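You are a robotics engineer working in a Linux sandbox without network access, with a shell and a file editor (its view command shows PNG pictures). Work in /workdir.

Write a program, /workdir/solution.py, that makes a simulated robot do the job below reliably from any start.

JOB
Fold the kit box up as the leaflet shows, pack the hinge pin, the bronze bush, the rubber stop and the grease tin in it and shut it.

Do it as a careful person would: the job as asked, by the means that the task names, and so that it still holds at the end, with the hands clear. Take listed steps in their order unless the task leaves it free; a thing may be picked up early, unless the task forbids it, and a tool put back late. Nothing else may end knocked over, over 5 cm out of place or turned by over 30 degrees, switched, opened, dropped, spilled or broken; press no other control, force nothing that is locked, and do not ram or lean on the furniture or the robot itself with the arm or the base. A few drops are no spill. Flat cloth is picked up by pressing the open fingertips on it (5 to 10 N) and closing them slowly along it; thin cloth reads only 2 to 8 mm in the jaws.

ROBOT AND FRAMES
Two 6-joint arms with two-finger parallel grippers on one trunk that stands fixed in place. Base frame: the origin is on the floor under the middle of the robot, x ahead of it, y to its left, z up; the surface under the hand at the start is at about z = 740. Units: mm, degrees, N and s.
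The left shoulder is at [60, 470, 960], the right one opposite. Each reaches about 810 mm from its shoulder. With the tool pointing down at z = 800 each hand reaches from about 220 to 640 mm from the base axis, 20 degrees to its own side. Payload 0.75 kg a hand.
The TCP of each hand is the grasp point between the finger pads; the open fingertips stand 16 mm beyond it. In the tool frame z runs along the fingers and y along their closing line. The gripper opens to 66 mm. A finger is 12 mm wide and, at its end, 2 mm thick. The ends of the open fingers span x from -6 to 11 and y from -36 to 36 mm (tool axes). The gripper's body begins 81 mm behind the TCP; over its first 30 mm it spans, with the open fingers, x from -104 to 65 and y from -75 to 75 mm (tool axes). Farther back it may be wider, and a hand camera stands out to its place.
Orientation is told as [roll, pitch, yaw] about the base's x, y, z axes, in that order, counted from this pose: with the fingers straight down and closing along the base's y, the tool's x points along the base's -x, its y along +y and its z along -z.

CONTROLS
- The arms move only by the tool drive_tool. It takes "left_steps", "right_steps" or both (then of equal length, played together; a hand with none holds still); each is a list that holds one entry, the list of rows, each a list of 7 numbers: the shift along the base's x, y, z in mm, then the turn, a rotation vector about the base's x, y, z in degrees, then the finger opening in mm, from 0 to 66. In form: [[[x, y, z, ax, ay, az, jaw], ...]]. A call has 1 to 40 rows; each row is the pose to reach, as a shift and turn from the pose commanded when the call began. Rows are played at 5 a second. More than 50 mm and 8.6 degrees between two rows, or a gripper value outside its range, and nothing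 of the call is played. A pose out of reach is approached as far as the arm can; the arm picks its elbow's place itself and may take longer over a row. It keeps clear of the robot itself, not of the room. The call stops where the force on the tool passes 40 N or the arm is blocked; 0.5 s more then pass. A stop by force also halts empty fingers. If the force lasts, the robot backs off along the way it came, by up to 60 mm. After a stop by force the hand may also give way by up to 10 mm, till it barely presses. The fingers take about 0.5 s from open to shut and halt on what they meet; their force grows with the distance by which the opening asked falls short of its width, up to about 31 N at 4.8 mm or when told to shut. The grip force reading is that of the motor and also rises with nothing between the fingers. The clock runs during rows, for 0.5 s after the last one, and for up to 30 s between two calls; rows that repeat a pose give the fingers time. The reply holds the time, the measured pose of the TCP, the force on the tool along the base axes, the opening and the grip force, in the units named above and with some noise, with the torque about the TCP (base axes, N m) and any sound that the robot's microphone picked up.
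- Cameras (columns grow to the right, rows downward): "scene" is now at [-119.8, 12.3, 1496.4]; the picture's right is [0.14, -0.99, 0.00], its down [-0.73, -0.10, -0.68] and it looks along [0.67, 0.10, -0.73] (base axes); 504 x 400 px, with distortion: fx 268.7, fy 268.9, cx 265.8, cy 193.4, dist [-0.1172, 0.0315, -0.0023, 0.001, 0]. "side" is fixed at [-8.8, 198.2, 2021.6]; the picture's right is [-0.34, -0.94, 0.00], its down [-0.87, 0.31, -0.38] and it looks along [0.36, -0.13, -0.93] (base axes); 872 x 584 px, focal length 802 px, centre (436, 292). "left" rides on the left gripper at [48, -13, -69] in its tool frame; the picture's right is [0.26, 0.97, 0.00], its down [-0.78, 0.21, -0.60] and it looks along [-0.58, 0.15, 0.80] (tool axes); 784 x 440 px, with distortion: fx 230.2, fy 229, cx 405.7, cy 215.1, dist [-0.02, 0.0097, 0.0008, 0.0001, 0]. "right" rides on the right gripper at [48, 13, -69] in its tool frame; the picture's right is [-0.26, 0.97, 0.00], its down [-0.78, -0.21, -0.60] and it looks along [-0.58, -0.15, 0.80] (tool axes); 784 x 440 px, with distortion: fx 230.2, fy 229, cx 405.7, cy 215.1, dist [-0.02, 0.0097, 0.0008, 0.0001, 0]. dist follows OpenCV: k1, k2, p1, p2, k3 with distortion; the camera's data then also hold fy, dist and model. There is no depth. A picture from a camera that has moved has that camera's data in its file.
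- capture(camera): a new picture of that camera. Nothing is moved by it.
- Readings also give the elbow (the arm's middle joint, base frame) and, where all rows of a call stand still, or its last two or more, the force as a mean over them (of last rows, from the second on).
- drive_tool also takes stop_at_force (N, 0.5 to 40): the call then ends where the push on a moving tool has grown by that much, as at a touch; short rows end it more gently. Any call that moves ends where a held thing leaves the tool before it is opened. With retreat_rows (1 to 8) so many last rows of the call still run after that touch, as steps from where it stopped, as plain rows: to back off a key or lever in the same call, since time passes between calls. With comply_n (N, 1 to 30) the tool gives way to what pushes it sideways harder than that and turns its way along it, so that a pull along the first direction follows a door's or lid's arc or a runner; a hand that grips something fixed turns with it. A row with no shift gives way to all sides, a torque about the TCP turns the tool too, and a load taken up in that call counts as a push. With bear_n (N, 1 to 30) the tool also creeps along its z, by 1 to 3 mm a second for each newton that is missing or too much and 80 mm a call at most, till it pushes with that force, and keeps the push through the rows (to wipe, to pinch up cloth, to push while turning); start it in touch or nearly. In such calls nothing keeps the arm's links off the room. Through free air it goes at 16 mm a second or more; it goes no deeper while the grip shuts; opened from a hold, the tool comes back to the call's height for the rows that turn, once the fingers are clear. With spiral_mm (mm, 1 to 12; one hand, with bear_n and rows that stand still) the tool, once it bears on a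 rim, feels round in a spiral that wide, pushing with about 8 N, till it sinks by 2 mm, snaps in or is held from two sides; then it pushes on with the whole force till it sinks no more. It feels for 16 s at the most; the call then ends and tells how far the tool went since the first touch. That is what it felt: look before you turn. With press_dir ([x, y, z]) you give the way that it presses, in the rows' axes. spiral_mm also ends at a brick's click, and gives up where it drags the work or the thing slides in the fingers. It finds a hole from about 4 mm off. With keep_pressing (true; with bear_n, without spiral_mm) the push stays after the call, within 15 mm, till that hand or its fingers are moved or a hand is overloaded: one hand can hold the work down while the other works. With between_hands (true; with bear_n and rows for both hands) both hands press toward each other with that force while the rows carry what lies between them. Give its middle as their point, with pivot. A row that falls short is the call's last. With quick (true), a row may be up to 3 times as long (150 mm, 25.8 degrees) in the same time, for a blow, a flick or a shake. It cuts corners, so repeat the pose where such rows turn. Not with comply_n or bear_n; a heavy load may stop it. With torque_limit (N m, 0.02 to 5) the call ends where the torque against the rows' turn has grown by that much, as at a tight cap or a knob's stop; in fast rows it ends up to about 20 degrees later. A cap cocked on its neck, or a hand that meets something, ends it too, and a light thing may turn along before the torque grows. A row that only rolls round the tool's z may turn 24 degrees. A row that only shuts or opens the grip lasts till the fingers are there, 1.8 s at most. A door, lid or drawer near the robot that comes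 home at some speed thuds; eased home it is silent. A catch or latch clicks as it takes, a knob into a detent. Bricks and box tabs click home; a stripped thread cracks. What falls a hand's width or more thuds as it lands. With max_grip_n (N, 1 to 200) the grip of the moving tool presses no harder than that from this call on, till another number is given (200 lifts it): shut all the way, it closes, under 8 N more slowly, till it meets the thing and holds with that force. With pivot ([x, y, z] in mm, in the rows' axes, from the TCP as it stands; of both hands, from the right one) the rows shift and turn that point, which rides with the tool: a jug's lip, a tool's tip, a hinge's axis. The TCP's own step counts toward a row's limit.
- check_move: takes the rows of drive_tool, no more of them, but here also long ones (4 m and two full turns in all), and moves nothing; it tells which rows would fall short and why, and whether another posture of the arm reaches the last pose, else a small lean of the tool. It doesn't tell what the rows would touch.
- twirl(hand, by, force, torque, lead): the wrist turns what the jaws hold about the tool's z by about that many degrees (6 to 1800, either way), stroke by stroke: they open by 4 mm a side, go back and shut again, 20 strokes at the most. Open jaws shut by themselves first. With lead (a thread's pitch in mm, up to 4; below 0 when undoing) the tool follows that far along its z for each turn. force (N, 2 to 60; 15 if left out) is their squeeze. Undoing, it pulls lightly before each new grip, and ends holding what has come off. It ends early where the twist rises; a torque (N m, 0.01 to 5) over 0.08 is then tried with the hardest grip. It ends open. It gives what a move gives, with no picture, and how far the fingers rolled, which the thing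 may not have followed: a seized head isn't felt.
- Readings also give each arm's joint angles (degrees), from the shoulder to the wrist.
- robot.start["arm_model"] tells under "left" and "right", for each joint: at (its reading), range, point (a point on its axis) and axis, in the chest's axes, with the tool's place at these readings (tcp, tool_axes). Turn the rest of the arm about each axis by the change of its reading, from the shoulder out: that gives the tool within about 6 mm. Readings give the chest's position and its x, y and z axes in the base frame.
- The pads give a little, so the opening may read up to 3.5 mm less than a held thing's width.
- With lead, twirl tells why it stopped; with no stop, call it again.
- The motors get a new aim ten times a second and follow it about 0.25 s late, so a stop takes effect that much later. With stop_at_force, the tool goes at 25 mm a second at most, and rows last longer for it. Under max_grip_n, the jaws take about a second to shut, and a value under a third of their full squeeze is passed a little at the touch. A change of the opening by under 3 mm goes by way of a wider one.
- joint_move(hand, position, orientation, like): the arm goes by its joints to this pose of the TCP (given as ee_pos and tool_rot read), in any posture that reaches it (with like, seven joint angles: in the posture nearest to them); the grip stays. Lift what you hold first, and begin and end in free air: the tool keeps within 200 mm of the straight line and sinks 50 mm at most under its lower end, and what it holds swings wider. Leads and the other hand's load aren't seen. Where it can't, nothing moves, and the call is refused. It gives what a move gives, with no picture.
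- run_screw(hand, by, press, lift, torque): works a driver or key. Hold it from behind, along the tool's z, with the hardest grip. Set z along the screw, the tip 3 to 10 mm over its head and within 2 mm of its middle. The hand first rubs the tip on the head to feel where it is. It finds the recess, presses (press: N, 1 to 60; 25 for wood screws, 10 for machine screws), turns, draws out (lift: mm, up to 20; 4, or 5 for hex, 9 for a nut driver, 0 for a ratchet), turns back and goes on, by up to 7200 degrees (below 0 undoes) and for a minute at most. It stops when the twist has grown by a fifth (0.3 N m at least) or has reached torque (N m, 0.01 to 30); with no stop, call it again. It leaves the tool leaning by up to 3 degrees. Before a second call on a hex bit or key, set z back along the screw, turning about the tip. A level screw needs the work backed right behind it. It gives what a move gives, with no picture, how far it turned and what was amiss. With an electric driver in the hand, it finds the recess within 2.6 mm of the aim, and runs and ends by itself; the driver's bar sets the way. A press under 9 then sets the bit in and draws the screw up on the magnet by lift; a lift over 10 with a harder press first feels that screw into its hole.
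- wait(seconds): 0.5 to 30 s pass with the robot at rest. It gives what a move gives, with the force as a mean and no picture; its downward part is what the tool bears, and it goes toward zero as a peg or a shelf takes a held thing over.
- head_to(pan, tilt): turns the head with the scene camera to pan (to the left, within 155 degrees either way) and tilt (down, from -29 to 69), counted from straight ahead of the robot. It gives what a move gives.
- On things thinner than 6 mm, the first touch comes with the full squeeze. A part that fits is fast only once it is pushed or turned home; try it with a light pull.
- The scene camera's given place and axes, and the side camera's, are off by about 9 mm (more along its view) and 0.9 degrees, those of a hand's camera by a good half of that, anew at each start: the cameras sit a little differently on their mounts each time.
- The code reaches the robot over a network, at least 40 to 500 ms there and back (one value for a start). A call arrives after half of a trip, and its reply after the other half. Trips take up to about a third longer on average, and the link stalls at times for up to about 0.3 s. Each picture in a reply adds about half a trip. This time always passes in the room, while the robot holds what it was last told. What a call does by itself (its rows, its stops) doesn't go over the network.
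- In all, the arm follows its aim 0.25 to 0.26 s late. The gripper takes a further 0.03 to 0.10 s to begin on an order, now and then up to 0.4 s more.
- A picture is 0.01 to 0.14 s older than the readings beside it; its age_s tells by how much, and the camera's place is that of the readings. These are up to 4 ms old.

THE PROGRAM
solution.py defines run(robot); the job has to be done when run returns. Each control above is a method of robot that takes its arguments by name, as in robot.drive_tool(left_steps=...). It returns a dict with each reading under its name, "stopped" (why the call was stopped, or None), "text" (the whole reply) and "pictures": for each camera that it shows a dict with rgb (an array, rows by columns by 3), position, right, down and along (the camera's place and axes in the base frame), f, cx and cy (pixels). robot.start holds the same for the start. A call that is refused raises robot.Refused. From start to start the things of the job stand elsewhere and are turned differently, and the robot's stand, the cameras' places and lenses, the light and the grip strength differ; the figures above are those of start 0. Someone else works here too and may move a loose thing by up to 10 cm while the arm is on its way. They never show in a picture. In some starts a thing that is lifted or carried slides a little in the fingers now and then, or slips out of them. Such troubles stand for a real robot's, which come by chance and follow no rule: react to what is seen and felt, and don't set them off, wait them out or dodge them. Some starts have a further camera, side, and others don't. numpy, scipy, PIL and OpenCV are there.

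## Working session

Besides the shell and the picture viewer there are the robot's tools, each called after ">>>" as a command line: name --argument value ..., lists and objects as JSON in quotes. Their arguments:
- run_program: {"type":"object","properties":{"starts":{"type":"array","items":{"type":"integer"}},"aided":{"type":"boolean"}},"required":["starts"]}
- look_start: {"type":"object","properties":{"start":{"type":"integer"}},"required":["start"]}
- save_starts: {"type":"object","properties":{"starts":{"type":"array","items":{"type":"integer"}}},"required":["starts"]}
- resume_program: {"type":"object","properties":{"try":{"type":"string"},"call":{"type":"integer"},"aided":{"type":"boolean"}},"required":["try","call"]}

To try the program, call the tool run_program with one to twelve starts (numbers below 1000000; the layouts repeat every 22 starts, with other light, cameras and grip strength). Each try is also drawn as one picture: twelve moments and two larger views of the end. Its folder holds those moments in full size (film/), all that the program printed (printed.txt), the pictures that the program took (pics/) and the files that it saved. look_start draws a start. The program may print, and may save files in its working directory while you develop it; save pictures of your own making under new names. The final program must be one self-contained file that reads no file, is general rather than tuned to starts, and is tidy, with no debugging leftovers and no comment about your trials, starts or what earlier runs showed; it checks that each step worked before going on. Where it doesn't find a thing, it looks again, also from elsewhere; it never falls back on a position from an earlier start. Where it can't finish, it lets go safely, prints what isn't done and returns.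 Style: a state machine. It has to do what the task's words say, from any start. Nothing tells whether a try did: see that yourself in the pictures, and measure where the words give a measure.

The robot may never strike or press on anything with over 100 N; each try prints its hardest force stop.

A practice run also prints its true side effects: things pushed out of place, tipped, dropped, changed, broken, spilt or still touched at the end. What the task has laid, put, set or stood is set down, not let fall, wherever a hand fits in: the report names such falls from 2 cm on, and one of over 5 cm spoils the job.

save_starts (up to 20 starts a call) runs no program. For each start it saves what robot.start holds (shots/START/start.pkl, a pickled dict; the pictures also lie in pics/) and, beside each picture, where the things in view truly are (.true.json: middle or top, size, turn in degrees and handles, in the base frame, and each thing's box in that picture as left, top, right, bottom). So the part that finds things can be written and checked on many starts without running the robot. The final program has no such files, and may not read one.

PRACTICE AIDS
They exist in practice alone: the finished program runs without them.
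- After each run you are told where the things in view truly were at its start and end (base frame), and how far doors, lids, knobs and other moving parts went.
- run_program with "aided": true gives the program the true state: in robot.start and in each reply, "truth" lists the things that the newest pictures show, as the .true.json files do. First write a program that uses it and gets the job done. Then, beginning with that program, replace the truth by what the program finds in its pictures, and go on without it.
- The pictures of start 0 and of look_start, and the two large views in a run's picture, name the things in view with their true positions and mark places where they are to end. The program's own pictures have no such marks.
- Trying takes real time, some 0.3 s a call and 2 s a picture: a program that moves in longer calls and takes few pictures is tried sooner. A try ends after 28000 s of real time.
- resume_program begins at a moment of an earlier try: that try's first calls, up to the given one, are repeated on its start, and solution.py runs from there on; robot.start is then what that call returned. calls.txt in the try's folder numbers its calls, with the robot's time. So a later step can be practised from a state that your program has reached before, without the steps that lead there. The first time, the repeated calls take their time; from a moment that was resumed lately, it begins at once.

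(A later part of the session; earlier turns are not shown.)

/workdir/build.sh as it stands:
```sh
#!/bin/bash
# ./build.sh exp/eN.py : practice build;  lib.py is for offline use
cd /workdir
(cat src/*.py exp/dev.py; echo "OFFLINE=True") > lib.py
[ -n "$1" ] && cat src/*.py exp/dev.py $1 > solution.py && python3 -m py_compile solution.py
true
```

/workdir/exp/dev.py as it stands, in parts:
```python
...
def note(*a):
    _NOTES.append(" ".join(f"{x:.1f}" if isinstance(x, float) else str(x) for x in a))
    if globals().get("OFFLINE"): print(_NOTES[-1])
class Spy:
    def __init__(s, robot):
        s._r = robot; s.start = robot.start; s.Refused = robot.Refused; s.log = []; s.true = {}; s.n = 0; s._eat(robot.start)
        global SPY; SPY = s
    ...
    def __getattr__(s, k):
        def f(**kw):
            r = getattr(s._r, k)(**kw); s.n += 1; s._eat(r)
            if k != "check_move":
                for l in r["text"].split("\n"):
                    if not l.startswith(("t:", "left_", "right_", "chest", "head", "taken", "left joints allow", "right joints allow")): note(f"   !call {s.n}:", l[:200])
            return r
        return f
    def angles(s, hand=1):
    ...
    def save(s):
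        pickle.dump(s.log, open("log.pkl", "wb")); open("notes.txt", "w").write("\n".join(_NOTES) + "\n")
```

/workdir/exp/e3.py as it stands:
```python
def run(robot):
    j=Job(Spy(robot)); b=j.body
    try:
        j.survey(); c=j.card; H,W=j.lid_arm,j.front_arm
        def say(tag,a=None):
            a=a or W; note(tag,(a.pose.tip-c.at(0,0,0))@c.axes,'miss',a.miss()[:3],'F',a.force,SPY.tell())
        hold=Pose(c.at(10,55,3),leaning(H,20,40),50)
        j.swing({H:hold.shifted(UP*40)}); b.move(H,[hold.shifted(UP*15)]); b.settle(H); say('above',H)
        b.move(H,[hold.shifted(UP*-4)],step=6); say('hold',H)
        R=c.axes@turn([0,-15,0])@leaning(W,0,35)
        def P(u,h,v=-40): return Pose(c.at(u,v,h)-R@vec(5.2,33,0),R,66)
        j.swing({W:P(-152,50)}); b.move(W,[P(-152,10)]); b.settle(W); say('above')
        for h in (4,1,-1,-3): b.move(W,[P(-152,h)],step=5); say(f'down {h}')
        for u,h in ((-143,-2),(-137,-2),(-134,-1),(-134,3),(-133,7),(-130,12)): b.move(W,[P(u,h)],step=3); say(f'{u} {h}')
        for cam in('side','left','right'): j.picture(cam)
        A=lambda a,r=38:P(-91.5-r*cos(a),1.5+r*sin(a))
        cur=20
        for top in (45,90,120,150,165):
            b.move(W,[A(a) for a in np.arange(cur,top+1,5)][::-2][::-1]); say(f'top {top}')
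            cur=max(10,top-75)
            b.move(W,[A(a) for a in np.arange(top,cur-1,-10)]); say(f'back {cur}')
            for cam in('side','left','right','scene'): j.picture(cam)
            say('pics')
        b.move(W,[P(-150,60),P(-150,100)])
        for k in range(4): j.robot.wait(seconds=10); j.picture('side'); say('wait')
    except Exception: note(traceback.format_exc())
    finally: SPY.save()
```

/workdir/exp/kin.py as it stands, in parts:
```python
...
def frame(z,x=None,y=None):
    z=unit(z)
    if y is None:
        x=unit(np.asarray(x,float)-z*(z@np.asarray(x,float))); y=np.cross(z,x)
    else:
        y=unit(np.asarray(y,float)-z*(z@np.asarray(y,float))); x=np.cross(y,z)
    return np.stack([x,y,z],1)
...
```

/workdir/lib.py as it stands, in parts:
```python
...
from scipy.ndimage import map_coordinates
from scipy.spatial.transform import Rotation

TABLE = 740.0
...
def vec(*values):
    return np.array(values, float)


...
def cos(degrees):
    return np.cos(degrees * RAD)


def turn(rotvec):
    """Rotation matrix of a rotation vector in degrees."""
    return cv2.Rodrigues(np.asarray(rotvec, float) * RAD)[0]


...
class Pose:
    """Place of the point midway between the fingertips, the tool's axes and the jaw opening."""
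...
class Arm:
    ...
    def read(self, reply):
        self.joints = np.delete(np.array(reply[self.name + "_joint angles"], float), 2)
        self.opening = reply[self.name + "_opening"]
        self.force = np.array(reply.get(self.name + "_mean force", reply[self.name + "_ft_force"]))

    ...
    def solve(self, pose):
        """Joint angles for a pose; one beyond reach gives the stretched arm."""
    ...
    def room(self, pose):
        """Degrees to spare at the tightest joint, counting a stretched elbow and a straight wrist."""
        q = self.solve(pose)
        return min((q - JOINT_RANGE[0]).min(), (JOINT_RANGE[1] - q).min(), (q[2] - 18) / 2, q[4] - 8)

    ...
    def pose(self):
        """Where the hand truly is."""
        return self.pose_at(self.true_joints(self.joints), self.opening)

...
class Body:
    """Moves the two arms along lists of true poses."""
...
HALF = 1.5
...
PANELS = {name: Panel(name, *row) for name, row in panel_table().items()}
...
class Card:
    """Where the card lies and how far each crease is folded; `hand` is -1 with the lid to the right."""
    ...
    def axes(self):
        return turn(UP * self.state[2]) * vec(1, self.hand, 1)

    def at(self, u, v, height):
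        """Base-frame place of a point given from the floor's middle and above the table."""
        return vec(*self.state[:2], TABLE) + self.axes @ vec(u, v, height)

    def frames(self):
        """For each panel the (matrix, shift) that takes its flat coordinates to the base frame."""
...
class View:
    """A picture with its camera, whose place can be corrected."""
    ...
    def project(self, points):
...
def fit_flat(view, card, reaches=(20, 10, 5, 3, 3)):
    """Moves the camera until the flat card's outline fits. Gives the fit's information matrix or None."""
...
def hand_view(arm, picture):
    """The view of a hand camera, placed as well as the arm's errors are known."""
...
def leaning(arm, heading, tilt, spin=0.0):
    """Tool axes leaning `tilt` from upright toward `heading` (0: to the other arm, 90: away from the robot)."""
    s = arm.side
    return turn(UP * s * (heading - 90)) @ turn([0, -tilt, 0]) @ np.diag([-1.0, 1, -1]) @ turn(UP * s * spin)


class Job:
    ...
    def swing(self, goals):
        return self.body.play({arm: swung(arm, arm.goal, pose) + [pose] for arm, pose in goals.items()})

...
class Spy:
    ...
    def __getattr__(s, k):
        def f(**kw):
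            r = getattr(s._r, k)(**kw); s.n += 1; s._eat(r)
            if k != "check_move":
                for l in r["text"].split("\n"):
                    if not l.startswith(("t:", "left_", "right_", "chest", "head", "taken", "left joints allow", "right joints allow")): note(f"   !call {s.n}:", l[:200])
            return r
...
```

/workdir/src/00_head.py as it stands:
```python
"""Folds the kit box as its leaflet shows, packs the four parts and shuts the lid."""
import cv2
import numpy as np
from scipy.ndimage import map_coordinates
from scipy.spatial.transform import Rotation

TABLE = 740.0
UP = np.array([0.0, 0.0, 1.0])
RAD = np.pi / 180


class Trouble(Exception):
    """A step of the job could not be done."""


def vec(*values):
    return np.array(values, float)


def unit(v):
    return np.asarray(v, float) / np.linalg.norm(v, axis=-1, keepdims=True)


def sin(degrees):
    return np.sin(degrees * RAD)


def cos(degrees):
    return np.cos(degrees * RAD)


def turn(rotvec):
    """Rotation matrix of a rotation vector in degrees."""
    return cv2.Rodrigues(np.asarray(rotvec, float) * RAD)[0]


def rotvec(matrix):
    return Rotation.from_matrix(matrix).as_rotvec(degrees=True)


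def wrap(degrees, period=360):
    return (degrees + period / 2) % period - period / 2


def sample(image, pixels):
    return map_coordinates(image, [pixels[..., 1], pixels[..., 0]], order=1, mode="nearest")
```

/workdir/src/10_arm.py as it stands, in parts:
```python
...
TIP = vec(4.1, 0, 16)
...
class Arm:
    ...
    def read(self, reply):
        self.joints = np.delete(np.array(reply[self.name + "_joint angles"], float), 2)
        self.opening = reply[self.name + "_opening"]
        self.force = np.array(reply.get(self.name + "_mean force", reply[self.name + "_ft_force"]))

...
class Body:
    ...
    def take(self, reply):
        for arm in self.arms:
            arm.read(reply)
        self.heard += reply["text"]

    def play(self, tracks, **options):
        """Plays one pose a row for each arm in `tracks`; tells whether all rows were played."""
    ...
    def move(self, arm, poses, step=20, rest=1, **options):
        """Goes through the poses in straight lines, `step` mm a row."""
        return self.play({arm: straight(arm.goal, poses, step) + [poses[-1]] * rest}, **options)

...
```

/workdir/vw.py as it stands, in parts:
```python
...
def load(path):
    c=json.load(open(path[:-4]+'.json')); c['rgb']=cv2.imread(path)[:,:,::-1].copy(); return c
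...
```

```bash
cd /workdir; cat $(ls -d runs/* | tail -1)/notes.txt | awk '!/^cal/ || ++n>12'
```

```text
left [45.7 17.  97.3 -0.  65.7 -9.3] miss [ 3.  -0.3  1.8 -1.3 -0.6  0.1] [ 0.3 -0.3  0.  -1.3 -0.5  0.7] [ 1.   1.  -1.  -0.4 -1.   1. ]
left [ 28.9  29.4  85.9  22.   59.9 -81.4] miss [ 0.2 -1.   1.8 -1.8  0.6  0.4] [ 0.6 -1.1  1.4 -0.9 -2.2  0.5] [-1.  1. -1.  1. -1. -1.]
left [ 24.9  22.1 111.5  43.2  41.5 -97. ] miss [ 1.5 -0.5 -3.2 -0.3  0.2  0.3] [ 0.2  0.5 -0.1  0.  -0.7 -0.3] [-1. -1.  1.  1. -1. -1.]
left [44.5 24.9 99.6 31.  34.3 21.9] miss [ 1.  -3.3  4.6  2.  -0.2 -0.4] [-0.4 -0.4  0.5  3.4 -0.9 -2.8] [ 1.  1. -1. -1. -1.  1.]
left [ 61.5  16.3 108.7 -11.5  42.8  39.1] miss [-1.2 -0.1 -2.8  0.3 -0.4  0. ] [ 0.1 -0.   0.8 -0.2 -1.2  0.3] [ 1. -1.  1. -1.  1.  1.]
left [ 46.2  24.7  91.9   1.9  43.4 -75. ] miss [ 1.9  0.2  5.5 -2.7  0.7 -0.2] [ 0.5 -1.5  1.9 -2.1 -2.9  2.1] [-1.  1. -1.  1.  1. -1.]
right [46.5 18.  95.8  0.  66.2 -8.5] miss [ 4.2  1.8  2.4  1.3 -0.8 -0.2] [ 0.4 -0.1 -0.4 -1.3 -0.5  0.7] [ 1.  1. -1.  0. -1.  1.]
right [ 29.7  30.   84.8  21.8  60.1 -80.4] miss [ 0.3  2.3  3.5  1.6  0.6 -0.3] [ 0.7 -1.   0.8 -1.1 -1.5  1. ] [-1.  1. -1.  1. -1. -1.]
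right [ 25.9  22.5 110.7  43.1  41.2 -95.8] miss [ 0.7 -0.6 -3.1  0.3  0.1 -0.1] [-0.   0.3  0.2  0.4 -0.7 -0.6] [-1. -1.  1.  1. -1. -1.]
right [45.3 25.7 98.1 30.2 34.5 23.4] miss [-0.8  1.5  4.7 -1.9 -0.1  0.2] [-0.3 -0.8  1.   3.3 -1.  -2.9] [ 1.  1. -1. -1. -1.  1.]
right [ 62.1  17.3 107.  -11.5  43.4  39.6] miss [-1.5  0.7 -3.8 -0.5 -0.3 -0.1] [ 0.1  0.1  0.7  0.2 -1.4 -0. ] [ 1. -1.  1. -1.  1.  1.]
right [ 46.9  25.7  90.3   1.5  44.1 -74.1] miss [2.3 1.4 5.1 2.9 0.6 0.1] [ 0.6 -1.3  1.8 -2.1 -3.1  2. ] [-1.  1. -1.  1.  1. -1.]
cal [ 3.8  1.4  2.2 -0.   0.5 -0. ] 15.6
cal [-0.4  0.5 -1.6  0.  -0.   0. ] 9.0
cal [-0.3 -0.5 -1.7  0.1  0.1  0. ] 10.9
cal [-0.2  0.4  1.3  0.   0.3 -0.1] 8.7
cal [ 1.2 -1.2  3.4 -0.1  0.3  0. ] 30.0
cal [-0.7  0.3 -0.  -0.3 -0.1 -0.1] 3.8
cal [-2.2 -3.8 -1.9  0.2 -0.6  0.2] 23.5
cal [-0.1  0.1 -0.4  0.  -0.2 -0.1] 1.2
cal [ 1.2  0.2 -0.8  0.2  0.1  0.1] 3.0
cal [-1.1  2.2  1.3 -0.1  0.2 -0.1] 6.0
cal [ 0.3 -0.7  0.7 -0.   0.1 -0. ] 2.4
cal [-0.1  0.6 -1.5  0.1 -0.3 -0.1] 10.8
[6, 6] [395.9 -73.3  -6. ] [(array([ 1.1,  0.7, -0.3, -4.6,  0.3,  1.5,  0. ,  0. , -0. ,  0.1,  0.2,  0. ,  0. , -0.1,  0.2, -0.1,  0. ,  0. ]), array([  2.9,   0.3, -10.4,  -0. ,   0.1,  -0. ]), array([ 3.2, -2.5,  3.8, -1.9,  0.2,  0.1])), (array([-0. ,  0.7, -1. ,  1. ,  2. ,  1.8,  0. ,  0. , -0. , -0. , -0.1,  0.1,  0. , -0. , -0.1,  0. , -0.3,  0. ]), array([-3. , -7.9,  6.3, -0.3, -0.2, -0. ]), array([ 2.6,  3.6,  4.4,  1.8,  0.1, -0.2]))] #29 box [398.0, -78.0, 741.0] -6.0 tilt 0 
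above [ 9.5 54.2 16. ] miss [0.6 0.7 2.2] F [ 2.9 -4.5 -1.3] #34 box [398.0, -78.0, 741.0] -6.0 tilt 0 
hold [10.7 52.4  8.7] miss [-0.4  2.6 -9.6] F [-3.8  2.4  7.1] #35 box [399.0, -79.0, 741.0] -6.0 tilt 0 
   !call 37: stops so far: 1
   !call 37: stopped in row 3 (right hand): the arm was blocked; the commanded pose is now the measured one
   !call 38: right hand out of reach, approached as far as the arm can: row 1 (row 1: the arm would meet the robot's body; short by 6.0 mm and 1.0 degrees)
   !call 38: stops so far: 1
above [-122.6  -39.3   52.2] miss [0. 0. 0.] F [-1.2 -2.7  3.5] #38 box [399.0, -79.0, 741.0] -6.0 tilt 0 
   !call 39: right hand out of reach, approached as far as the arm can: row 1 (row 1: the arm would meet the robot's body; short by 10.0 mm and 1.0 degrees)
   !call 39: stops so far: 1
down 4 [-122.   -39.6   51.6] miss [0. 0. 0.] F [-1.4 -1.3  2.7] #39 box [399.0, -79.0, 741.0] -6.0 tilt 0 
   !call 40: right hand out of reach, approached as far as the arm can: row 1 (row 1: the arm would meet the robot's body; short by 9.0 mm and 1.0 degrees)
   !call 40: stops so far: 1
down 1 [-122.1  -39.6   51.1] miss [0. 0. 0.] F [-1.  -1.2  2.6] #40 box [399.0, -79.0, 741.0] -6.0 tilt 0 
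   !call 41: right hand out of reach, approached as far as the arm can: row 1 (row 1: the arm would meet the robot's body; short by 10.0 mm and 1.0 degrees)
   !call 41: stops so far: 1
down -1 [-122.1  -39.6   51.1] miss [0. 0. 0.] F [-0.2 -1.   3. ] #41 box [399.0, -79.0, 741.0] -6.0 tilt 0 
   !call 42: right hand out of reach, approached as far as the arm can: row 1 (row 1: the arm would meet the robot's body; short by 10.0 mm and 1.0 degrees)
   !call 42: stops so far: 1
down -3 [-122.1  -39.6   51.1] miss [0. 0. 0.] F [-1.1 -1.   2. ] #42 box [399.0, -79.0, 741.0] -6.0 tilt 0 
   !call 43: right hand out of reach, approached as far as the arm can: row 1 (row 1: the arm would meet the robot's body; short by 6.0 mm and 0.0 degrees)
   !call 43: stops so far: 1
-143 -2 [-121.5  -39.3   51.4] miss [0. 0. 0.] F [-1.6 -2.4  3.3] #43 box [399.0, -79.0, 741.0] -6.0 tilt 0 
   !call 44: right hand out of reach, approached as far as the arm can: row 1 (row 1: the arm would meet the robot's body; short by 7.0 mm and 0.0 degrees)
   !call 44: stops so far: 1
-137 -2 [-121.1  -39.4   51.5] miss [0. 0. 0.] F [-1.7 -2.   4.3] #44 box [399.0, -79.0, 741.0] -6.0 tilt 0 
   !call 45: right hand out of reach, approached as far as the arm can: row 1 (row 1: the arm would meet the robot's body; short by 7.0 mm and 0.0 degrees)
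   !call 45: stops so far: 1
-134 -1 [-121.1  -39.4   51.5] miss [0. 0. 0.] F [-1.4 -2.6  3.8] #45 box [399.0, -79.0, 741.0] -6.0 tilt 0 
   !call 46: right hand out of reach, approached as far as the arm can: row 1 (row 1: the arm would meet the robot's body; short by 6.0 mm and 1.0 degrees)
   !call 46: stops so far: 1
-134 3 [-120.8  -39.7   50.3] miss [0. 0. 0.] F [-1.3 -2.   3.9] #46 box [399.0, -79.0, 741.0] -6.0 tilt 0 
   !call 47: right hand out of reach, approached as far as the arm can: row 1 (row 1: the arm would meet the robot's body; short by 7.0 mm and 1.0 degrees)
   !call 47: stops so far: 1
-133 7 [-120.7  -39.7   50.3] miss [0. 0. 0.] F [-0.6 -1.6  3.8] #47 box [399.0, -79.0, 741.0] -6.0 tilt 0 
   !call 48: right hand out of reach, approached as far as the arm can: row 1 (row 1: the arm would meet the robot's body; short by 6.0 mm and 1.0 degrees)
   !call 48: stops so far: 1
-130 12 [-120.7  -39.7   50.3] miss [0. 0. 0.] F [-1.1 -2.   4.2] #48 box [399.0, -79.0, 741.0] -6.0 tilt 0 
   !call 52: stops so far: 1
top 45 [-86.5 -37.   37.5] miss [-0.6  1.3  2.2] F [ -5.1  -2.2 -12.7] #52 box [399.0, -79.0, 741.0] -6.0 tilt 0 
   !call 53: stops so far: 1
back 10 [-96.2 -37.9  18.6] miss [-0.7  2.2  4.1] F [1.7 1.4 4.2] #53 box [399.0, -79.0, 741.0] -6.0 tilt 0 
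pics [-96.2 -37.9  18.6] miss [-0.7  2.2  4.1] F [1.7 1.4 4.2] #57 box [399.0, -79.0, 741.0] -6.0 tilt 0 
   !call 58: right hand out of reach, approached as far as the arm can: row 7 (row 7: joint 6 at its end (1 is at the shoulder); short by 10.0 mm and 1.0 degrees)
   !call 58: stops so far: 1
top 90 [-75.4 -35.7  41.9] miss [0. 0. 0.] F [-4.4 -2.1 -9.8] #58 box [399.0, -79.0, 741.0] -6.0 tilt 0 
   !call 59: right hand out of reach, approached as far as the arm can: row 1 (row 1: joint 6 at its end (1 is at the shoulder); short by 22.0 mm and 2.0 degrees)
   !call 59: stops so far: 1
back 15 [-69.9 -35.5  44.9] miss [0. 0. 0.] F [-2.6 -1.9 -7.8] #59 box [399.0, -79.0, 741.0] -6.0 tilt 0 
pics [-69.9 -35.5  44.9] miss [0. 0. 0.] F [-2.6 -1.9 -7.8] #63 box [399.0, -79.0, 741.0] -6.0 tilt 0 
   !call 64: right hand out of reach, approached as far as the arm can: row 5 (row 5: joint 6 at its end (1 is at the shoulder); short by 9.0 mm and 1.0 degrees)
   !call 64: stops so far: 1
top 120 [-85.3 -32.5  46.1] miss [0. 0. 0.] F [-6.1 -2.5 -9.2] #64 box [399.0, -79.0, 741.0] -6.0 tilt 0 
   !call 65: right hand out of reach, approached as far as the arm can: row 2 (row 2: joint 6 at its end (1 is at the shoulder); short by 18.0 mm and 2.0 degrees)
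   !call 65: stops so far: 1
back 45 [-66.5 -31.2  49.3] miss [0. 0. 0.] F [-10.8  -5.9  -3.8] #65 box [399.0, -79.0, 741.0] -6.0 tilt 0 
pics [-66.5 -31.2  49.3] miss [0. 0. 0.] F [-10.8  -5.9  -3.8] #69 box [399.0, -79.0, 741.0] -6.0 tilt 0 
   !call 70: right hand out of reach, approached as far as the arm can: row 3 (row 3: joint 6 at its end (1 is at the shoulder); short by 19.0 mm and 2.0 degrees)
   !call 70: stops so far: 1
top 150 [-81.5 -35.9  41. ] miss [0. 0. 0.] F [ -2.    3.3 -11.6] #70 box [399.0, -79.0, 741.0] -6.0 tilt 0 
   !call 71: right hand out of reach, approached as far as the arm can: row 1 (row 1: joint 6 at its end (1 is at the shoulder); short by 12.0 mm and 1.0 degrees)
   !call 71: stops so far: 1
back 75 [-76.5 -37.5  40.2] miss [0. 0. 0.] F [-7.7 -5.4  0.6] #71 box [399.0, -79.0, 741.0] -6.0 tilt 0 
pics [-76.5 -37.5  40.2] miss [0. 0. 0.] F [-7.7 -5.4  0.6] #75 box [399.0, -79.0, 741.0] -6.0 tilt 0 
   !call 76: right hand out of reach, approached as far as the arm can: row 1 (row 1: joint 6 at its end (1 is at the shoulder); short by 13.0 mm and 1.0 degrees)
   !call 76: stops so far: 1
top 165 [-72.1 -37.5  40.7] miss [0. 0. 0.] F [-5.6 -1.2 -7.5] #76 box [399.0, -79.0, 741.0] -6.0 tilt 0 
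   !call 77: right hand out of reach, approached as far as the arm can: row 1 (row 1: joint 6 at its end (1 is at the shoulder); short by 11.0 mm and 1.0 degrees)
   !call 77: stops so far: 1
back 90 [-62.8 -34.8  42.2] miss [0. 0. 0.] F [-11.1  -5.8  -2.9] #77 box [399.0, -79.0, 741.0] -6.0 tilt 0 
pics [-62.8 -34.8  42.2] miss [0. 0. 0.] F [-11.1  -5.8  -2.9] #81 box [399.0, -79.0, 741.0] -6.0 tilt 0 
   !call 82: right hand out of reach, approached as far as the arm can: row 6 (row 6: joint 4 at its end (1 is at the shoulder); short by 12.0 mm and 2.0 degrees)
   !call 82: stops so far: 2
   !call 82: stopped in row 6 (right hand): the arm was blocked; the commanded pose is now the measured one
   !call 83: stops so far: 2
wait [-107.3  -31.3   78.7] miss [0. 0. 0.] F [-4.3 -2.7 -1.2] #84 box [399.0, -79.0, 741.0] -6.0 tilt 0 
   !call 85: stops so far: 2
wait [-107.3  -31.3   78.7] miss [0. 0. 0.] F [-4.3 -2.7 -1.2] #86 box [399.0, -79.0, 741.0] -6.0 tilt 0 
   !call 87: stops so far: 2
wait [-107.3  -31.3   78.7] miss [0. 0. 0.] F [-4.3 -2.7 -1.2] #88 box [399.0, -79.0, 741.0] -6.0 tilt 0 
   !call 89: stops so far: 2
wait [-107.3  -31.3   78.7] miss [0. 0. 0.] F [-4.3 -2.7 -1.2] #90 box [399.0, -79.0, 741.0] -6.0 tilt 0 
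```

```bash
cd /workdir; cat > exp/a2.py <<'EOF'
import sys; sys.path.insert(0,'/workdir')
from lib import *
L=pickle.load(open('runs/006_start10/log.pkl','rb'))
g=lambda im:(255*(im/255.)**.5).astype(np.uint8)[:,:,::-1]
e=[x for x in L if x['n']>48][:3]
a=g(e[0]['picture']['rgb']); st=pickle.load(open('shots/4/start.pkl','rb')); b=g(st['pictures']['side']['rgb']).copy(); a=a.copy()
for im,p in((a,e[0]['picture']),(b,st['pictures']['side'])):
    v=View(p)
    for x,z,col in((160,833,(0,0,255)),(160,880,(0,255,0))):
        for q in v.project(np.array([[x,y,z] for y in range(-570,571,30)],float)): cv2.circle(im,tuple(q.astype(int).tolist()),1,col,-1)
cv2.imwrite('pics/a.png',np.hstack([a,b]))
EOF
python3 exp/a2.py
```

```text
(no output)
```

View /workdir/pics/a.png

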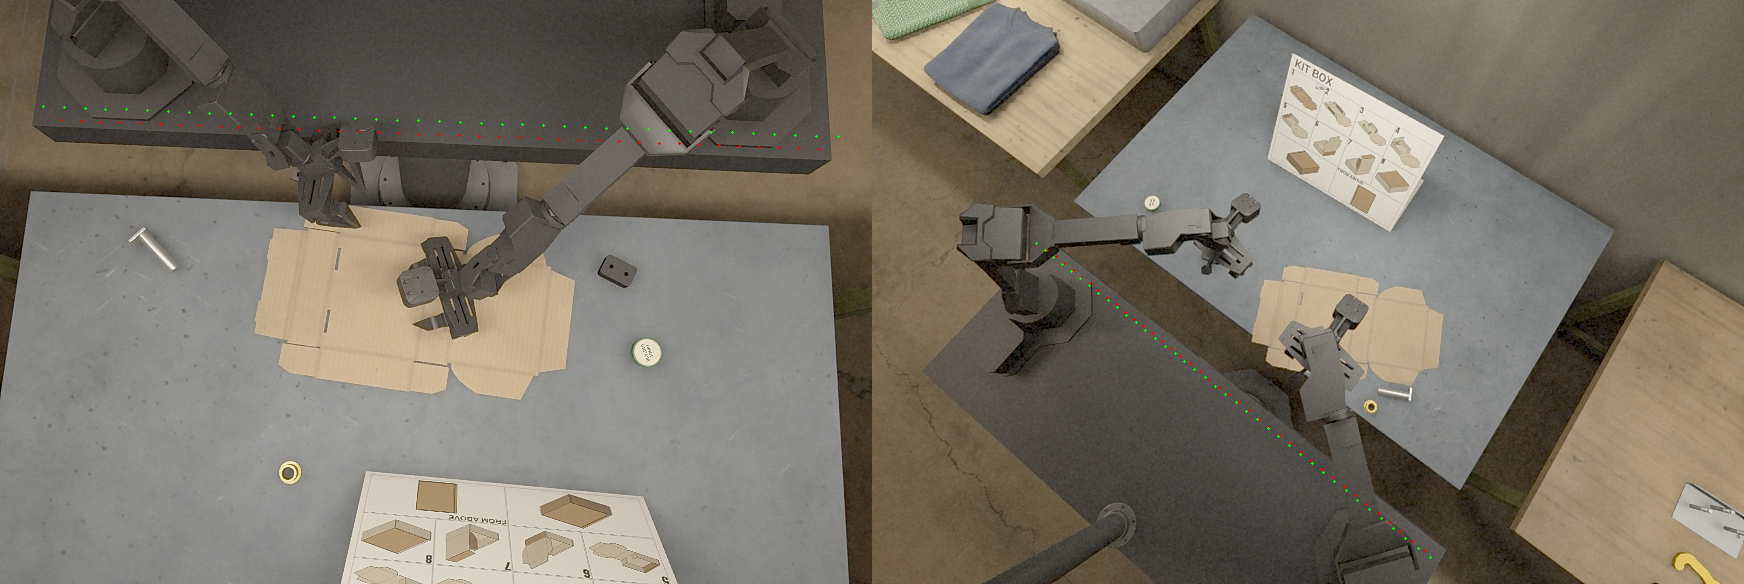

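```bash
cd /workdir; cat > exp/a2.py <<'EOF'
import sys; sys.path.insert(0,'/workdir')
from lib import *
import itertools
C=pickle.load(open('runs/006_start10/log.pkl','rb'))[-1]
L=pickle.load(open('runs/005_start10/log.pkl','rb'))
class R: start=L[0]
b=Body(R)
for a in b.arms: a.errors,a.mount_error=C['arms'][a.name][2:4]
card=Card(*C['state'][:3],1)
def box(x,y,z): return np.array(list(itertools.product(x,y,z)),float)
def parts(jaw):
    out=[box((-35,35),(-75,75),(-100,-81)),box((-104,-60),(-21,21),(-135,-85)),box((-22,22),(-30,30),(-215,-100)),box((40,66),(0,26),(-92,-62))]
    for s in(1,-1):
        out.append(np.array([(x,s*(y+jaw/2),z) for z,xs,ys in((16,(-1,9.3),(0,1)),(-22,(-14,17),(3,17)),(-45,(-21,22),(5,34)),(-74,(-31,28),(7,38))) for x in xs for y in ys]))
    return out
ims=[]
for i,r in enumerate(L):
    if r['tag'].startswith('cap left'):
        v=hand_view(b.left,r['pictures']['left']); fit_flat(v,card); b.right.read(L[i-1]); p=b.right.pose
        im=cv2.resize((255*(r['pictures']['left']['rgb']/255.)**.5).astype(np.uint8)[:,:,::-1],None,fx=3,fy=3,interpolation=cv2.INTER_CUBIC)
        for P in parts(p.jaw): cv2.polylines(im,[cv2.convexHull((v.project(P@p.axes.T+p.tcp)*3+1).astype(np.int32))],True,(0,255,0),1)
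        ims.append(im[400:1080,800:1280])
cv2.imwrite('pics/a.png',np.hstack([ims[i] for i in(0,1,3,5)]))
EOF
python3 exp/a2.py
```

```text
(no output)
```

View /workdir/pics/a.png

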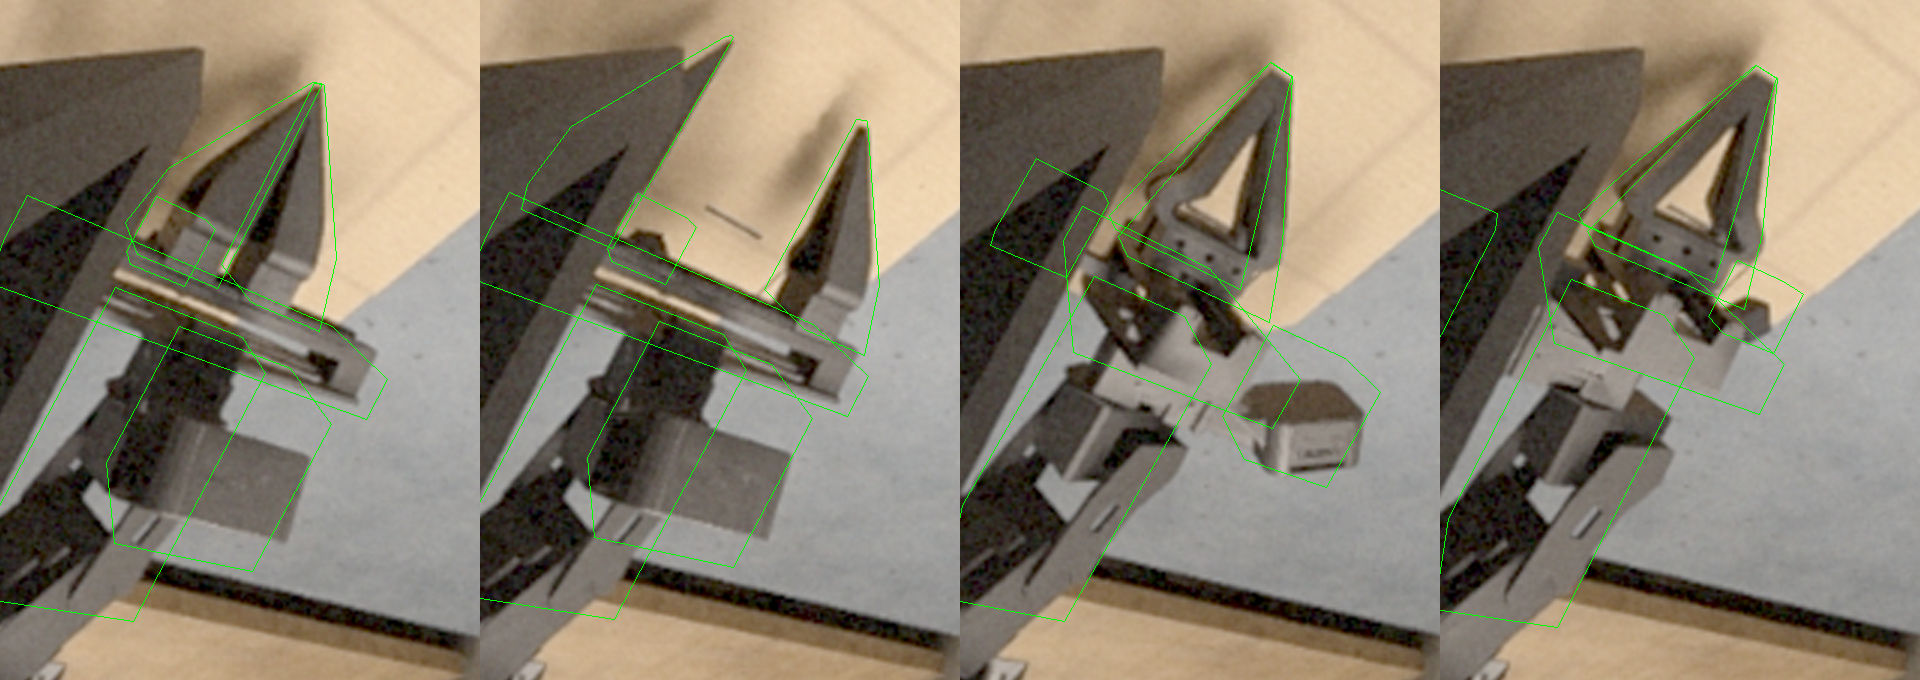

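```bash
cd /workdir; cat > src/25_room.py <<'EOF'


# ---------------------------------------------------------------- clearances

PLINTH_FRONT, PLINTH_TOP = 180, 881
FINGER_SECTIONS = ((16, (-1, 9.3), (0, 1.5)), (-22, (-14, 17), (3, 16)), (-45, (-21, 22), (5, 27)), (-78, (-33, 28), (5, 31)))


def block(xs, ys, zs, spacing=18):
    axes = [np.linspace(low, high, int((high - low) / spacing) + 2) for low, high in (xs, ys, zs)]
    return np.stack(np.meshgrid(*axes), -1).reshape(-1, 3)


def finger_points():
    depth, widths, thickness = (np.array(column)[::-1] for column in zip(*FINGER_SECTIONS))
    return np.array([(x, np.interp(z, depth, y), z) for z in np.arange(16, -79, -4.0) for y in thickness.T
                     for x in np.linspace(*(np.interp(z, depth, w) for w in widths.T), 3)])


FINGER = finger_points()
HAND_BODY = np.vstack([block((-38, 22), (-75, 75), (-110, -81)), block((-104, -45), (-22, 22), (-138, -100)),
                       block((-22, 22), (-30, 30), (-218, -110)), block((38, 64), (-24, 24), (-90, -64))])


def hand_points(pose):
    """Points on the fingers and on the gripper's body, in the base frame."""
    finger = FINGER + vec(0, pose.jaw / 2, 0)
    return [points @ pose.axes.T + pose.tcp for points in (np.vstack([finger, finger * vec(1, -1, 1)]), HAND_BODY)]


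def gap_between(a, b):
    return cdist(np.vstack(hand_points(a)), np.vstack(hand_points(b))).min()


def gap_to_plinth(pose):
    points = np.vstack(hand_points(pose))
    return np.maximum(points[:, 0] - PLINTH_FRONT, points[:, 2] - PLINTH_TOP).min()


def gaps_to_card(points, card):
    """The least distance of the points from each panel's surface."""
    gaps = {}
    for name, (matrix, shift) in card.frames().items():
        panel, local = PANELS[name], (points - shift) @ matrix
        outside = (local @ panel.normals.T - (panel.corners * panel.normals).sum(1)).max(1)
        gaps[name] = np.hypot(np.maximum(outside, 0), local[:, 2]).min() - HALF
    return gaps
EOF
sed -i 's/^from scipy.spatial.transform/from scipy.spatial.distance import cdist\nfrom scipy.spatial.transform/' src/00_head.py
sed -i 's/"taken", "left joints/"taken", "stops so far", "left joints/' exp/dev.py
cat >> exp/dev.py <<'EOF'
def vet(arm, poses, other=None):
    return f"room {min(arm.room(p) for p in poses):.0f} q {arm.solve(poses[0]).round()} plinth {min(gap_to_plinth(p) for p in poses):.0f} table {min(hand_points(p)[1][:,2].min()-TABLE for p in poses):.0f}" + (f" hand {min(gap_between(p, other) for p in poses):.0f}" if other else "")
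EOF
./build.sh; cat > exp/a2.py <<'EOF'
import sys; sys.path.insert(0,'/workdir')
from lib import *
class R: start=pickle.load(open('shots/10/start.pkl','rb'))
b=Body(R); H,W=b.arms; c=Card(396,-73,-6,1)
for hl in ((0,42,0),(20,42,0),(20,35,-80),(10,30,90)):
    hold=Pose(c.at(45,55,3),leaning(H,*hl),30); print(hl,vet(H,[hold]))
    for ramp,t,sp in((15,0,0),(10,15,0),(15,-10,0),(15,0,180),(5,20,0)):
        R=c.axes@turn([0,-ramp,0])@leaning(W,0,t,sp)
        def P(u,h,v=-50): return Pose(c.at(u,v,h)-R@vec(0,33*cos(sp),0),R,66)
        print('  ',ramp,t,sp,vet(W,[P(-150,0),P(-91,38),P(-55,15)],hold))
EOF
python3 exp/a2.py
```

```text
(0, 42, 0) room 15 q [ 42.  55.  71.  56.  37. -89.] plinth 192 table 22
   15 0 0 room 30 q [ 67.  31. 108. -23.  38.   1.] plinth -13 table 80 hand 42
   10 15 0 room 9 q [ 61.  27. 119. -11.  17. -14.] plinth -5 table 62 hand 55
   15 -10 0 room 30 q [ 68.  37.  99. -22.  53.  -0.] plinth -11 table 74 hand 16
   15 0 180 room -4 q [  66.   30.  110.  -24.   37. -179.] plinth -16 table 80 hand 71
   5 20 0 room 5 q [ 57.  27. 121.  22.  13. -48.] plinth 4 table 55 hand 53
(20, 42, 0) room 10 q [ 47.  51.  81.  60.  18. -77.] plinth 163 table 22
   15 0 0 room 30 q [ 67.  31. 108. -23.  38.   1.] plinth -13 table 80 hand 17
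   10 15 0 room 9 q [ 61.  27. 119. -11.  17. -14.] plinth -5 table 62 hand 55
   15 -10 0 room 30 q [ 68.  37.  99. -22.  53.  -0.] plinth -11 table 74 hand 5
   15 0 180 room -4 q [  66.   30.  110.  -24.   37. -179.] plinth -16 table 80 hand 42
   5 20 0 room 5 q [ 57.  27. 121.  22.  13. -48.] plinth 4 table 55 hand 50
(20, 35, -80) room 16 q [47. 52. 75. 33. 24. 30.] plinth 185 table 38
   15 0 0 room 30 q [ 67.  31. 108. -23.  38.   1.] plinth -13 table 80 hand 41
   10 15 0 room 9 q [ 61.  27. 119. -11.  17. -14.] plinth -5 table 62 hand 50
   15 -10 0 room 30 q [ 68.  37.  99. -22.  53.  -0.] plinth -11 table 74 hand 22
   15 0 180 room -4 q [  66.   30.  110.  -24.   37. -179.] plinth -16 table 80 hand 52
   5 20 0 room 5 q [ 57.  27. 121.  22.  13. -48.] plinth 4 table 55 hand 52
(10, 30, 90) room 16 q [  47.   54.   68.   28.   35. -143.] plinth 143 table 50
   15 0 0 room 30 q [ 67.  31. 108. -23.  38.   1.] plinth -13 table 80 hand 12
   10 15 0 room 9 q [ 61.  27. 119. -11.  17. -14.] plinth -5 table 62 hand 37
   15 -10 0 room 30 q [ 68.  37.  99. -22.  53.  -0.] plinth -11 table 74 hand 2
   15 0 180 room -4 q [  66.   30.  110.  -24.   37. -179.] plinth -16 table 80 hand 38
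   5 20 0 room 5 q [ 57.  27. 121.  22.  13. -48.] plinth 4 table 55 hand 38
```

```bash
cd /workdir; python3 - <<'EOF'
s=open('exp/e3.py').read()
s=s.replace("Pose(c.at(10,55,3),leaning(H,20,40),50)","Pose(c.at(35,55,3),leaning(H,15,42),30)").replace("turn([0,-15,0])@leaning(W,0,35)","turn([0,-15,0])@leaning(W,0,10)").replace("v=-40","v=-50").replace("vec(5.2,33,0)","vec(4,33,0)")
s=s.replace("        j.swing({W:P(-152,50)})","        note(vet(W,[P(-152,0),P(-55,15)],hold),vet(H,[hold]))\n        j.swing({W:P(-152,50)})")
open('exp/e3.py','w').write(s)
s=open('exp/dev.py').read()
s=s.replace("            return r\n","                if s.abort and (r['stopped'] or 'out of reach' in r['text']): raise RuntimeError('stop')\n            return r\n").replace("s.n = 0;","s.n = 0; s.abort = True;")
open('exp/dev.py','w').write(s)
EOF
./build.sh exp/e3.py; cat > nt.sh <<'EOF'
#!/bin/bash
cd /workdir; n=$(ls runs | tail -1 | cut -c1-3); for d in runs/${n}_*; do echo == $d; grep -vE "^(cal|left \[|right \[|\[[0-9], [0-9]\])" $d/notes.txt; done
EOF
chmod +x nt.sh
```

```text
(no output)
```

>>> run_program --starts '[13]' --aided true

```text
start 13: the program ran to its end; ended at 68 s after 46 calls; force stops 1, the hardest at 40 N; side effects: kit box is still touched; picture: runs/007_start13/film.png
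truly, at the start (base frame, mm): kit box middle [455.0, -109.0, 741.0], turned 5.0 degrees; hinge pin middle [421.0, -362.0, 750.0], turned 17.0 degrees; kit box inside top [455.0, -108.0, 743.0], turned 5.0 degrees; bronze bush middle [277.0, -309.0, 750.0], turned -140.0 degrees; rubber stop middle [362.0, 298.0, 750.0], turned -116.0 degrees; grease tin middle [318.0, 422.0, 750.0], turned -96.0 degrees; kit box left lid wing middle [331.0, 80.0, 741.0], turned to 0.0 degrees (shut 90.0, open 0.0); kit box lid middle [436.0, 87.0, 741.0], turned to 0.0 degrees (shut 90.0, open 0.0); kit box left back ear middle [330.0, -20.0, 741.0], turned to 0.0 degrees (shut 90.0, open 0.0); kit box lid flap middle [427.0, 178.0, 741.0], turned to 0.0 degrees (shut 90.0, open 0.0); kit box left front ear middle [349.0, -223.0, 741.0], turned to -0.0 degrees (shut 90.0, open 0.0); kit box back wall middle [445.0, -9.0, 741.0], turned to -0.0 degrees (shut 90.0, open 0.0); kit box left side middle [339.0, -121.0, 741.0], turned to 0.0 degrees (shut 90.0, open 0.0); kit box front wall middle [465.0, -210.0, 741.0], turned to -0.0 degrees (shut 90.0, open 0.0); kit box wall top middle [467.0, -238.0, 741.0], turned to -0.0 degrees (shut 90.0, open 0.0); kit box inner wall middle [470.0, -265.0, 741.0], turned to 0.0 degrees (shut 90.0, open 0.0)
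truly, at the end (base frame, mm): kit box middle [459.0, -113.0, 741.0], turned 6.0 degrees; hinge pin middle [421.0, -362.0, 750.0], turned 17.0 degrees; kit box inside top [459.0, -112.0, 743.0], turned 6.0 degrees; bronze bush middle [277.0, -309.0, 750.0], turned -140.0 degrees; rubber stop middle [362.0, 298.0, 750.0], turned -116.0 degrees; grease tin middle [318.0, 422.0, 750.0], turned -96.0 degrees; kit box left side middle [343.0, -125.0, 742.0], turned to 0.0 degrees (shut 90.0, open 0.0); kit box back wall middle [449.0, -13.0, 741.0], turned to 0.0 degrees (shut 90.0, open 0.0); kit box left front ear middle [353.0, -227.0, 742.0], turned to -0.0 degrees (shut 90.0, open 0.0); kit box right back ear middle [564.0, -2.0, 742.0], turned to 0.0 degrees (shut 90.0, open 0.0); kit box right side middle [574.0, -102.0, 742.0], turned to 0.0 degrees (shut 90.0, open 0.0); kit box lid middle [440.0, 83.0, 741.0], turned to -0.0 degrees (shut 90.0, open 0.0); kit box left back ear middle [334.0, -24.0, 742.0], turned to 0.0 degrees (shut 90.0, open 0.0); kit box front wall middle [468.0, -214.0, 742.0], turned to 0.0 degrees (shut 90.0, open 0.0); kit box right lid wing middle [545.0, 96.0, 742.0], turned to 0.0 degrees (shut 90.0, open 0.0); kit box wall top middle [471.0, -242.0, 742.0], turned to -0.0 degrees (shut 90.0, open 0.0)
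truly, parts that move: kit box left lid wing turns from 90 (shut) to 0 (open) degrees: 0 at the start, 0 to 0 on the way, 0 at the end; kit box lid turns from 90 (shut) to 0 (open) degrees: 0 at the start, 0 to 0 on the way, -0 at the end; kit box left back ear turns from 90 (shut) to 0 (open) degrees: 0 at the start, 0 to 0 on the way, 0 at the end; kit box lid flap turns from 90 (shut) to 0 (open) degrees: 0 at the start, 0 to 0 on the way, 0 at the end; kit box left front ear turns from 90 (shut) to 0 (open) degrees: -0 at the start, -0 to -0 on the way, -0 at the end; kit box back wall turns from 90 (shut) to 0 (open) degrees: -0 at the start, -0 to -0 on the way, 0 at the end; kit box left side turns from 90 (shut) to 0 (open) degrees: 0 at the start, 0 to 0 on the way, 0 at the end; kit box front wall turns from 90 (shut) to 0 (open) degrees: -0 at the start, -0 to -0 on the way, 0 at the end
```

```bash
/workdir/nt.sh
```

```text
== runs/007_start13
above [33.3 53.5 18. ] miss [1.6 1.7 0. ] F [-9.5  8.2  4.6] #34 box [455.0, -109.0, 741.0] 5.0 tilt 0 
hold [35.9 50.4  7.8] miss [-1.4  4.5 -8.8] F [-9.9  8.5  9.6] #35 box [458.0, -113.0, 741.0] 6.0 tilt 0 
room 8 q [ 49.  25. 122. -10.  16. -39.] plinth 49 table 69 hand 51 room 11 q [ 45.  59.  62.  45.  28. -65.] plinth 203 table 22
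above [-119.7  -45.    19.1] miss [-0.5 -1.1  0.2] F [-1.6 -1.8  3.3] #40 box [458.0, -113.0, 741.0] 6.0 tilt 0 
down 4 [-119.5  -44.8   14.5] miss [-0.6 -1.3 -1.3] F [-2.8 -3.4  3.4] #41 box [459.0, -113.0, 741.0] 6.0 tilt 0 
down 1 [-119.6  -44.7   11.5] miss [-0.6 -1.4 -1.3] F [-1.9 -3.2  6.2] #42 box [459.0, -113.0, 741.0] 6.0 tilt 0 
down -1 [-119.5  -44.8   11.5] miss [-0.7 -1.3 -3.3] F [-3.6 -5.3 11.6] #43 box [459.0, -113.0, 741.0] 6.0 tilt 0 
down -3 [-119.5  -44.8   11.5] miss [-0.7 -1.3 -5.3] F [-4.3 -6.7 14.8] #44 box [459.0, -113.0, 741.0] 6.0 tilt 0 
-143 -2 [-119.5  -44.3   10.4] miss [ 8.3 -0.9 -3.1] F [-17.7 -14.2  18.6] #45 box [459.0, -113.0, 741.0] 6.0 tilt 0 
   !call 46: stopped in row 3 (right hand): the force on the tool passed its limit at 40 N (the readings are from after the stop); the commanded pose is now the measured one
Traceback (most recent call last):
  File "solution.py", line 804, in run
    for u,h in ((-143,-2),(-137,-2),(-134,-1),(-134,3),(-133,7),(-130,12)): b.move(W,[P(u,h)],step=3); say(f'{u} {h}')
                                                                            ~~~~~~^^^^^^^^^^^^^^^^^^^
  File "solution.py", line 228, in move
    return self.play({arm: straight(arm.goal, poses, step) + [poses[-1]] * rest}, **options)
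           ~~~~~~~~~^^^^^^^^^^^^^^^^^^^^^^^^^^^^^^^^^^^^^^^^^^^^^^^^^^^^^^^^^^^^^^^^^^^^^^^^
  File "solution.py", line 217, in play
    reply = self.robot.drive_tool(**steps, **options)
  File "solution.py", line 773, in f
    if s.abort and (r['stopped'] or 'out of reach' in r['text']): raise RuntimeError('stop')
                                                                  ^^^^^^^^^^^^^^^^^^^^^^^^^^
RuntimeError: stop
```

```bash
cd /workdir; python3 - <<'EOF'
s=open('src/10_arm.py').read()
s=s.replace('''        self.joints = np.delete(np.array(reply[self.name + "_joint angles"], float), 2)
''','''        axes = Rotation.from_euler("xyz", reply[self.name + "_tool_rot"], degrees=True).as_matrix() * vec(-1, 1, -1)
        self.joints = self.solve(Pose(reply[self.name + "_ee_pos"] + axes @ TIP, axes, 0))
''')
s=s.replace('''        self.heard += reply["text"]
''','''        self.heard += reply["text"]
        SPY.calls.append({a.name: dict(n=SPY.n, t=reply["t"], q=a.joints, aim=a.aim, cmd=a.solve(a.command), s=a.sliding, F=a.force, lag=a.lag.copy(), jaw=a.opening) for a in self.arms})  # DEV
''')
open('src/10_arm.py','w').write(s)
s=open('exp/dev.py').read()
s=s.replace("s.n = 0;","s.n = 0; s.calls = [];").replace('pickle.dump(s.log, open("log.pkl", "wb"));','pickle.dump(s.log, open("log.pkl", "wb")); pickle.dump(s.calls, open("calls.pkl", "wb"));')
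open('exp/dev.py','w').write(s)
s=open('exp/e3.py').read()
s=s.replace("say('hold',H)\n","say('hold',H); c.state[:2]+=(3,-4); c.state[2]+=.6\n")
s=s.replace("P(-152,10)","P(-146,10)").replace("for h in (4,1,-1,-3): b.move(W,[P(-152,h)]","for h in (4,0.5): b.move(W,[P(-146,h)]")
s=s.replace("((-143,-2),(-137,-2),(-134,-1),(-134,3),(-133,7),(-130,12))","((-141,1),(-137,2),(-135,4),(-134,8),(-130,14))")
open('exp/e3.py','w').write(s)
EOF
./build.sh exp/e3.py
```

```text
(no output)
```

>>> run_program --starts '[13]' --aided true

```text
start 13: the program ran to its end; ended at 138 s after 87 calls; force stops 0; side effects: kit box is still touched; picture: runs/008_start13/film.png
truly, at the start (base frame, mm): kit box middle [455.0, -109.0, 741.0], turned 5.0 degrees; hinge pin middle [421.0, -362.0, 750.0], turned 17.0 degrees; kit box inside top [455.0, -108.0, 743.0], turned 5.0 degrees; bronze bush middle [277.0, -309.0, 750.0], turned -140.0 degrees; rubber stop middle [362.0, 298.0, 750.0], turned -116.0 degrees; grease tin middle [318.0, 422.0, 750.0], turned -96.0 degrees; kit box left lid wing middle [331.0, 80.0, 741.0], turned to 0.0 degrees (shut 90.0, open 0.0); kit box lid middle [436.0, 87.0, 741.0], turned to 0.0 degrees (shut 90.0, open 0.0); kit box left back ear middle [330.0, -20.0, 741.0], turned to 0.0 degrees (shut 90.0, open 0.0); kit box lid flap middle [427.0, 178.0, 741.0], turned to 0.0 degrees (shut 90.0, open 0.0); kit box left front ear middle [349.0, -223.0, 741.0], turned to -0.0 degrees (shut 90.0, open 0.0); kit box back wall middle [445.0, -9.0, 741.0], turned to -0.0 degrees (shut 90.0, open 0.0); kit box left side middle [339.0, -121.0, 741.0], turned to 0.0 degrees (shut 90.0, open 0.0); kit box front wall middle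 [465.0, -210.0, 741.0], turned to -0.0 degrees (shut 90.0, open 0.0); kit box wall top middle [467.0, -238.0, 741.0], turned to -0.0 degrees (shut 90.0, open 0.0); kit box inner wall middle [470.0, -265.0, 741.0], turned to 0.0 degrees (shut 90.0, open 0.0)
truly, at the end (base frame, mm): kit box middle [460.0, -114.0, 741.0], turned 6.0 degrees; hinge pin middle [421.0, -362.0, 750.0], turned 17.0 degrees; kit box inside top [460.0, -112.0, 743.0], turned 6.0 degrees; bronze bush middle [277.0, -309.0, 750.0], turned -140.0 degrees; rubber stop middle [362.0, 298.0, 750.0], turned -116.0 degrees; grease tin middle [318.0, 422.0, 750.0], turned -96.0 degrees; kit box back wall middle [450.0, -13.0, 741.0], turned to 0.0 degrees (shut 90.0, open 0.0); kit box right back ear middle [565.0, -1.0, 742.0], turned to 0.0 degrees (shut 90.0, open 0.0); kit box right side middle [576.0, -101.0, 742.0], turned to 0.0 degrees (shut 90.0, open 0.0); kit box left side middle [345.0, -126.0, 742.0], turned to 0.0 degrees (shut 90.0, open 0.0); kit box lid middle [440.0, 83.0, 742.0], turned to -0.0 degrees (shut 90.0, open 0.0); kit box left front ear middle [356.0, -228.0, 742.0], turned to -0.0 degrees (shut 90.0, open 0.0); kit box left back ear middle [335.0, -25.0, 742.0], turned to 0.0 degrees (shut 90.0, open 0.0); kit box right lid wing middle [545.0, 97.0, 742.0], turned to 0.0 degrees (shut 90.0, open 0.0); kit box front wall middle [471.0, -214.0, 742.0], turned to -0.0 degrees (shut 90.0, open 0.0); kit box right front ear middle [586.0, -203.0, 742.0], turned to -0.0 degrees (shut 90.0, open 0.0)
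truly, parts that move: kit box left lid wing turns from 90 (shut) to 0 (open) degrees: 0 at the start, 0 to 0 on the way, 0 at the end; kit box lid turns from 90 (shut) to 0 (open) degrees: 0 at the start, 0 to 0 on the way, -0 at the end; kit box left back ear turns from 90 (shut) to 0 (open) degrees: 0 at the start, 0 to 0 on the way, 0 at the end; kit box lid flap turns from 90 (shut) to 0 (open) degrees: 0 at the start, 0 to 0 on the way, 0 at the end; kit box left front ear turns from 90 (shut) to 0 (open) degrees: -0 at the start, -0 to -0 on the way, -0 at the end; kit box back wall turns from 90 (shut) to 0 (open) degrees: -0 at the start, -0 to -0 on the way, 0 at the end; kit box left side turns from 90 (shut) to 0 (open) degrees: 0 at the start, 0 to 0.1 on the way, 0 at the end; kit box front wall turns from 90 (shut) to 0 (open) degrees: -0 at the start, -0 to -0 on the way, -0 at the end
```

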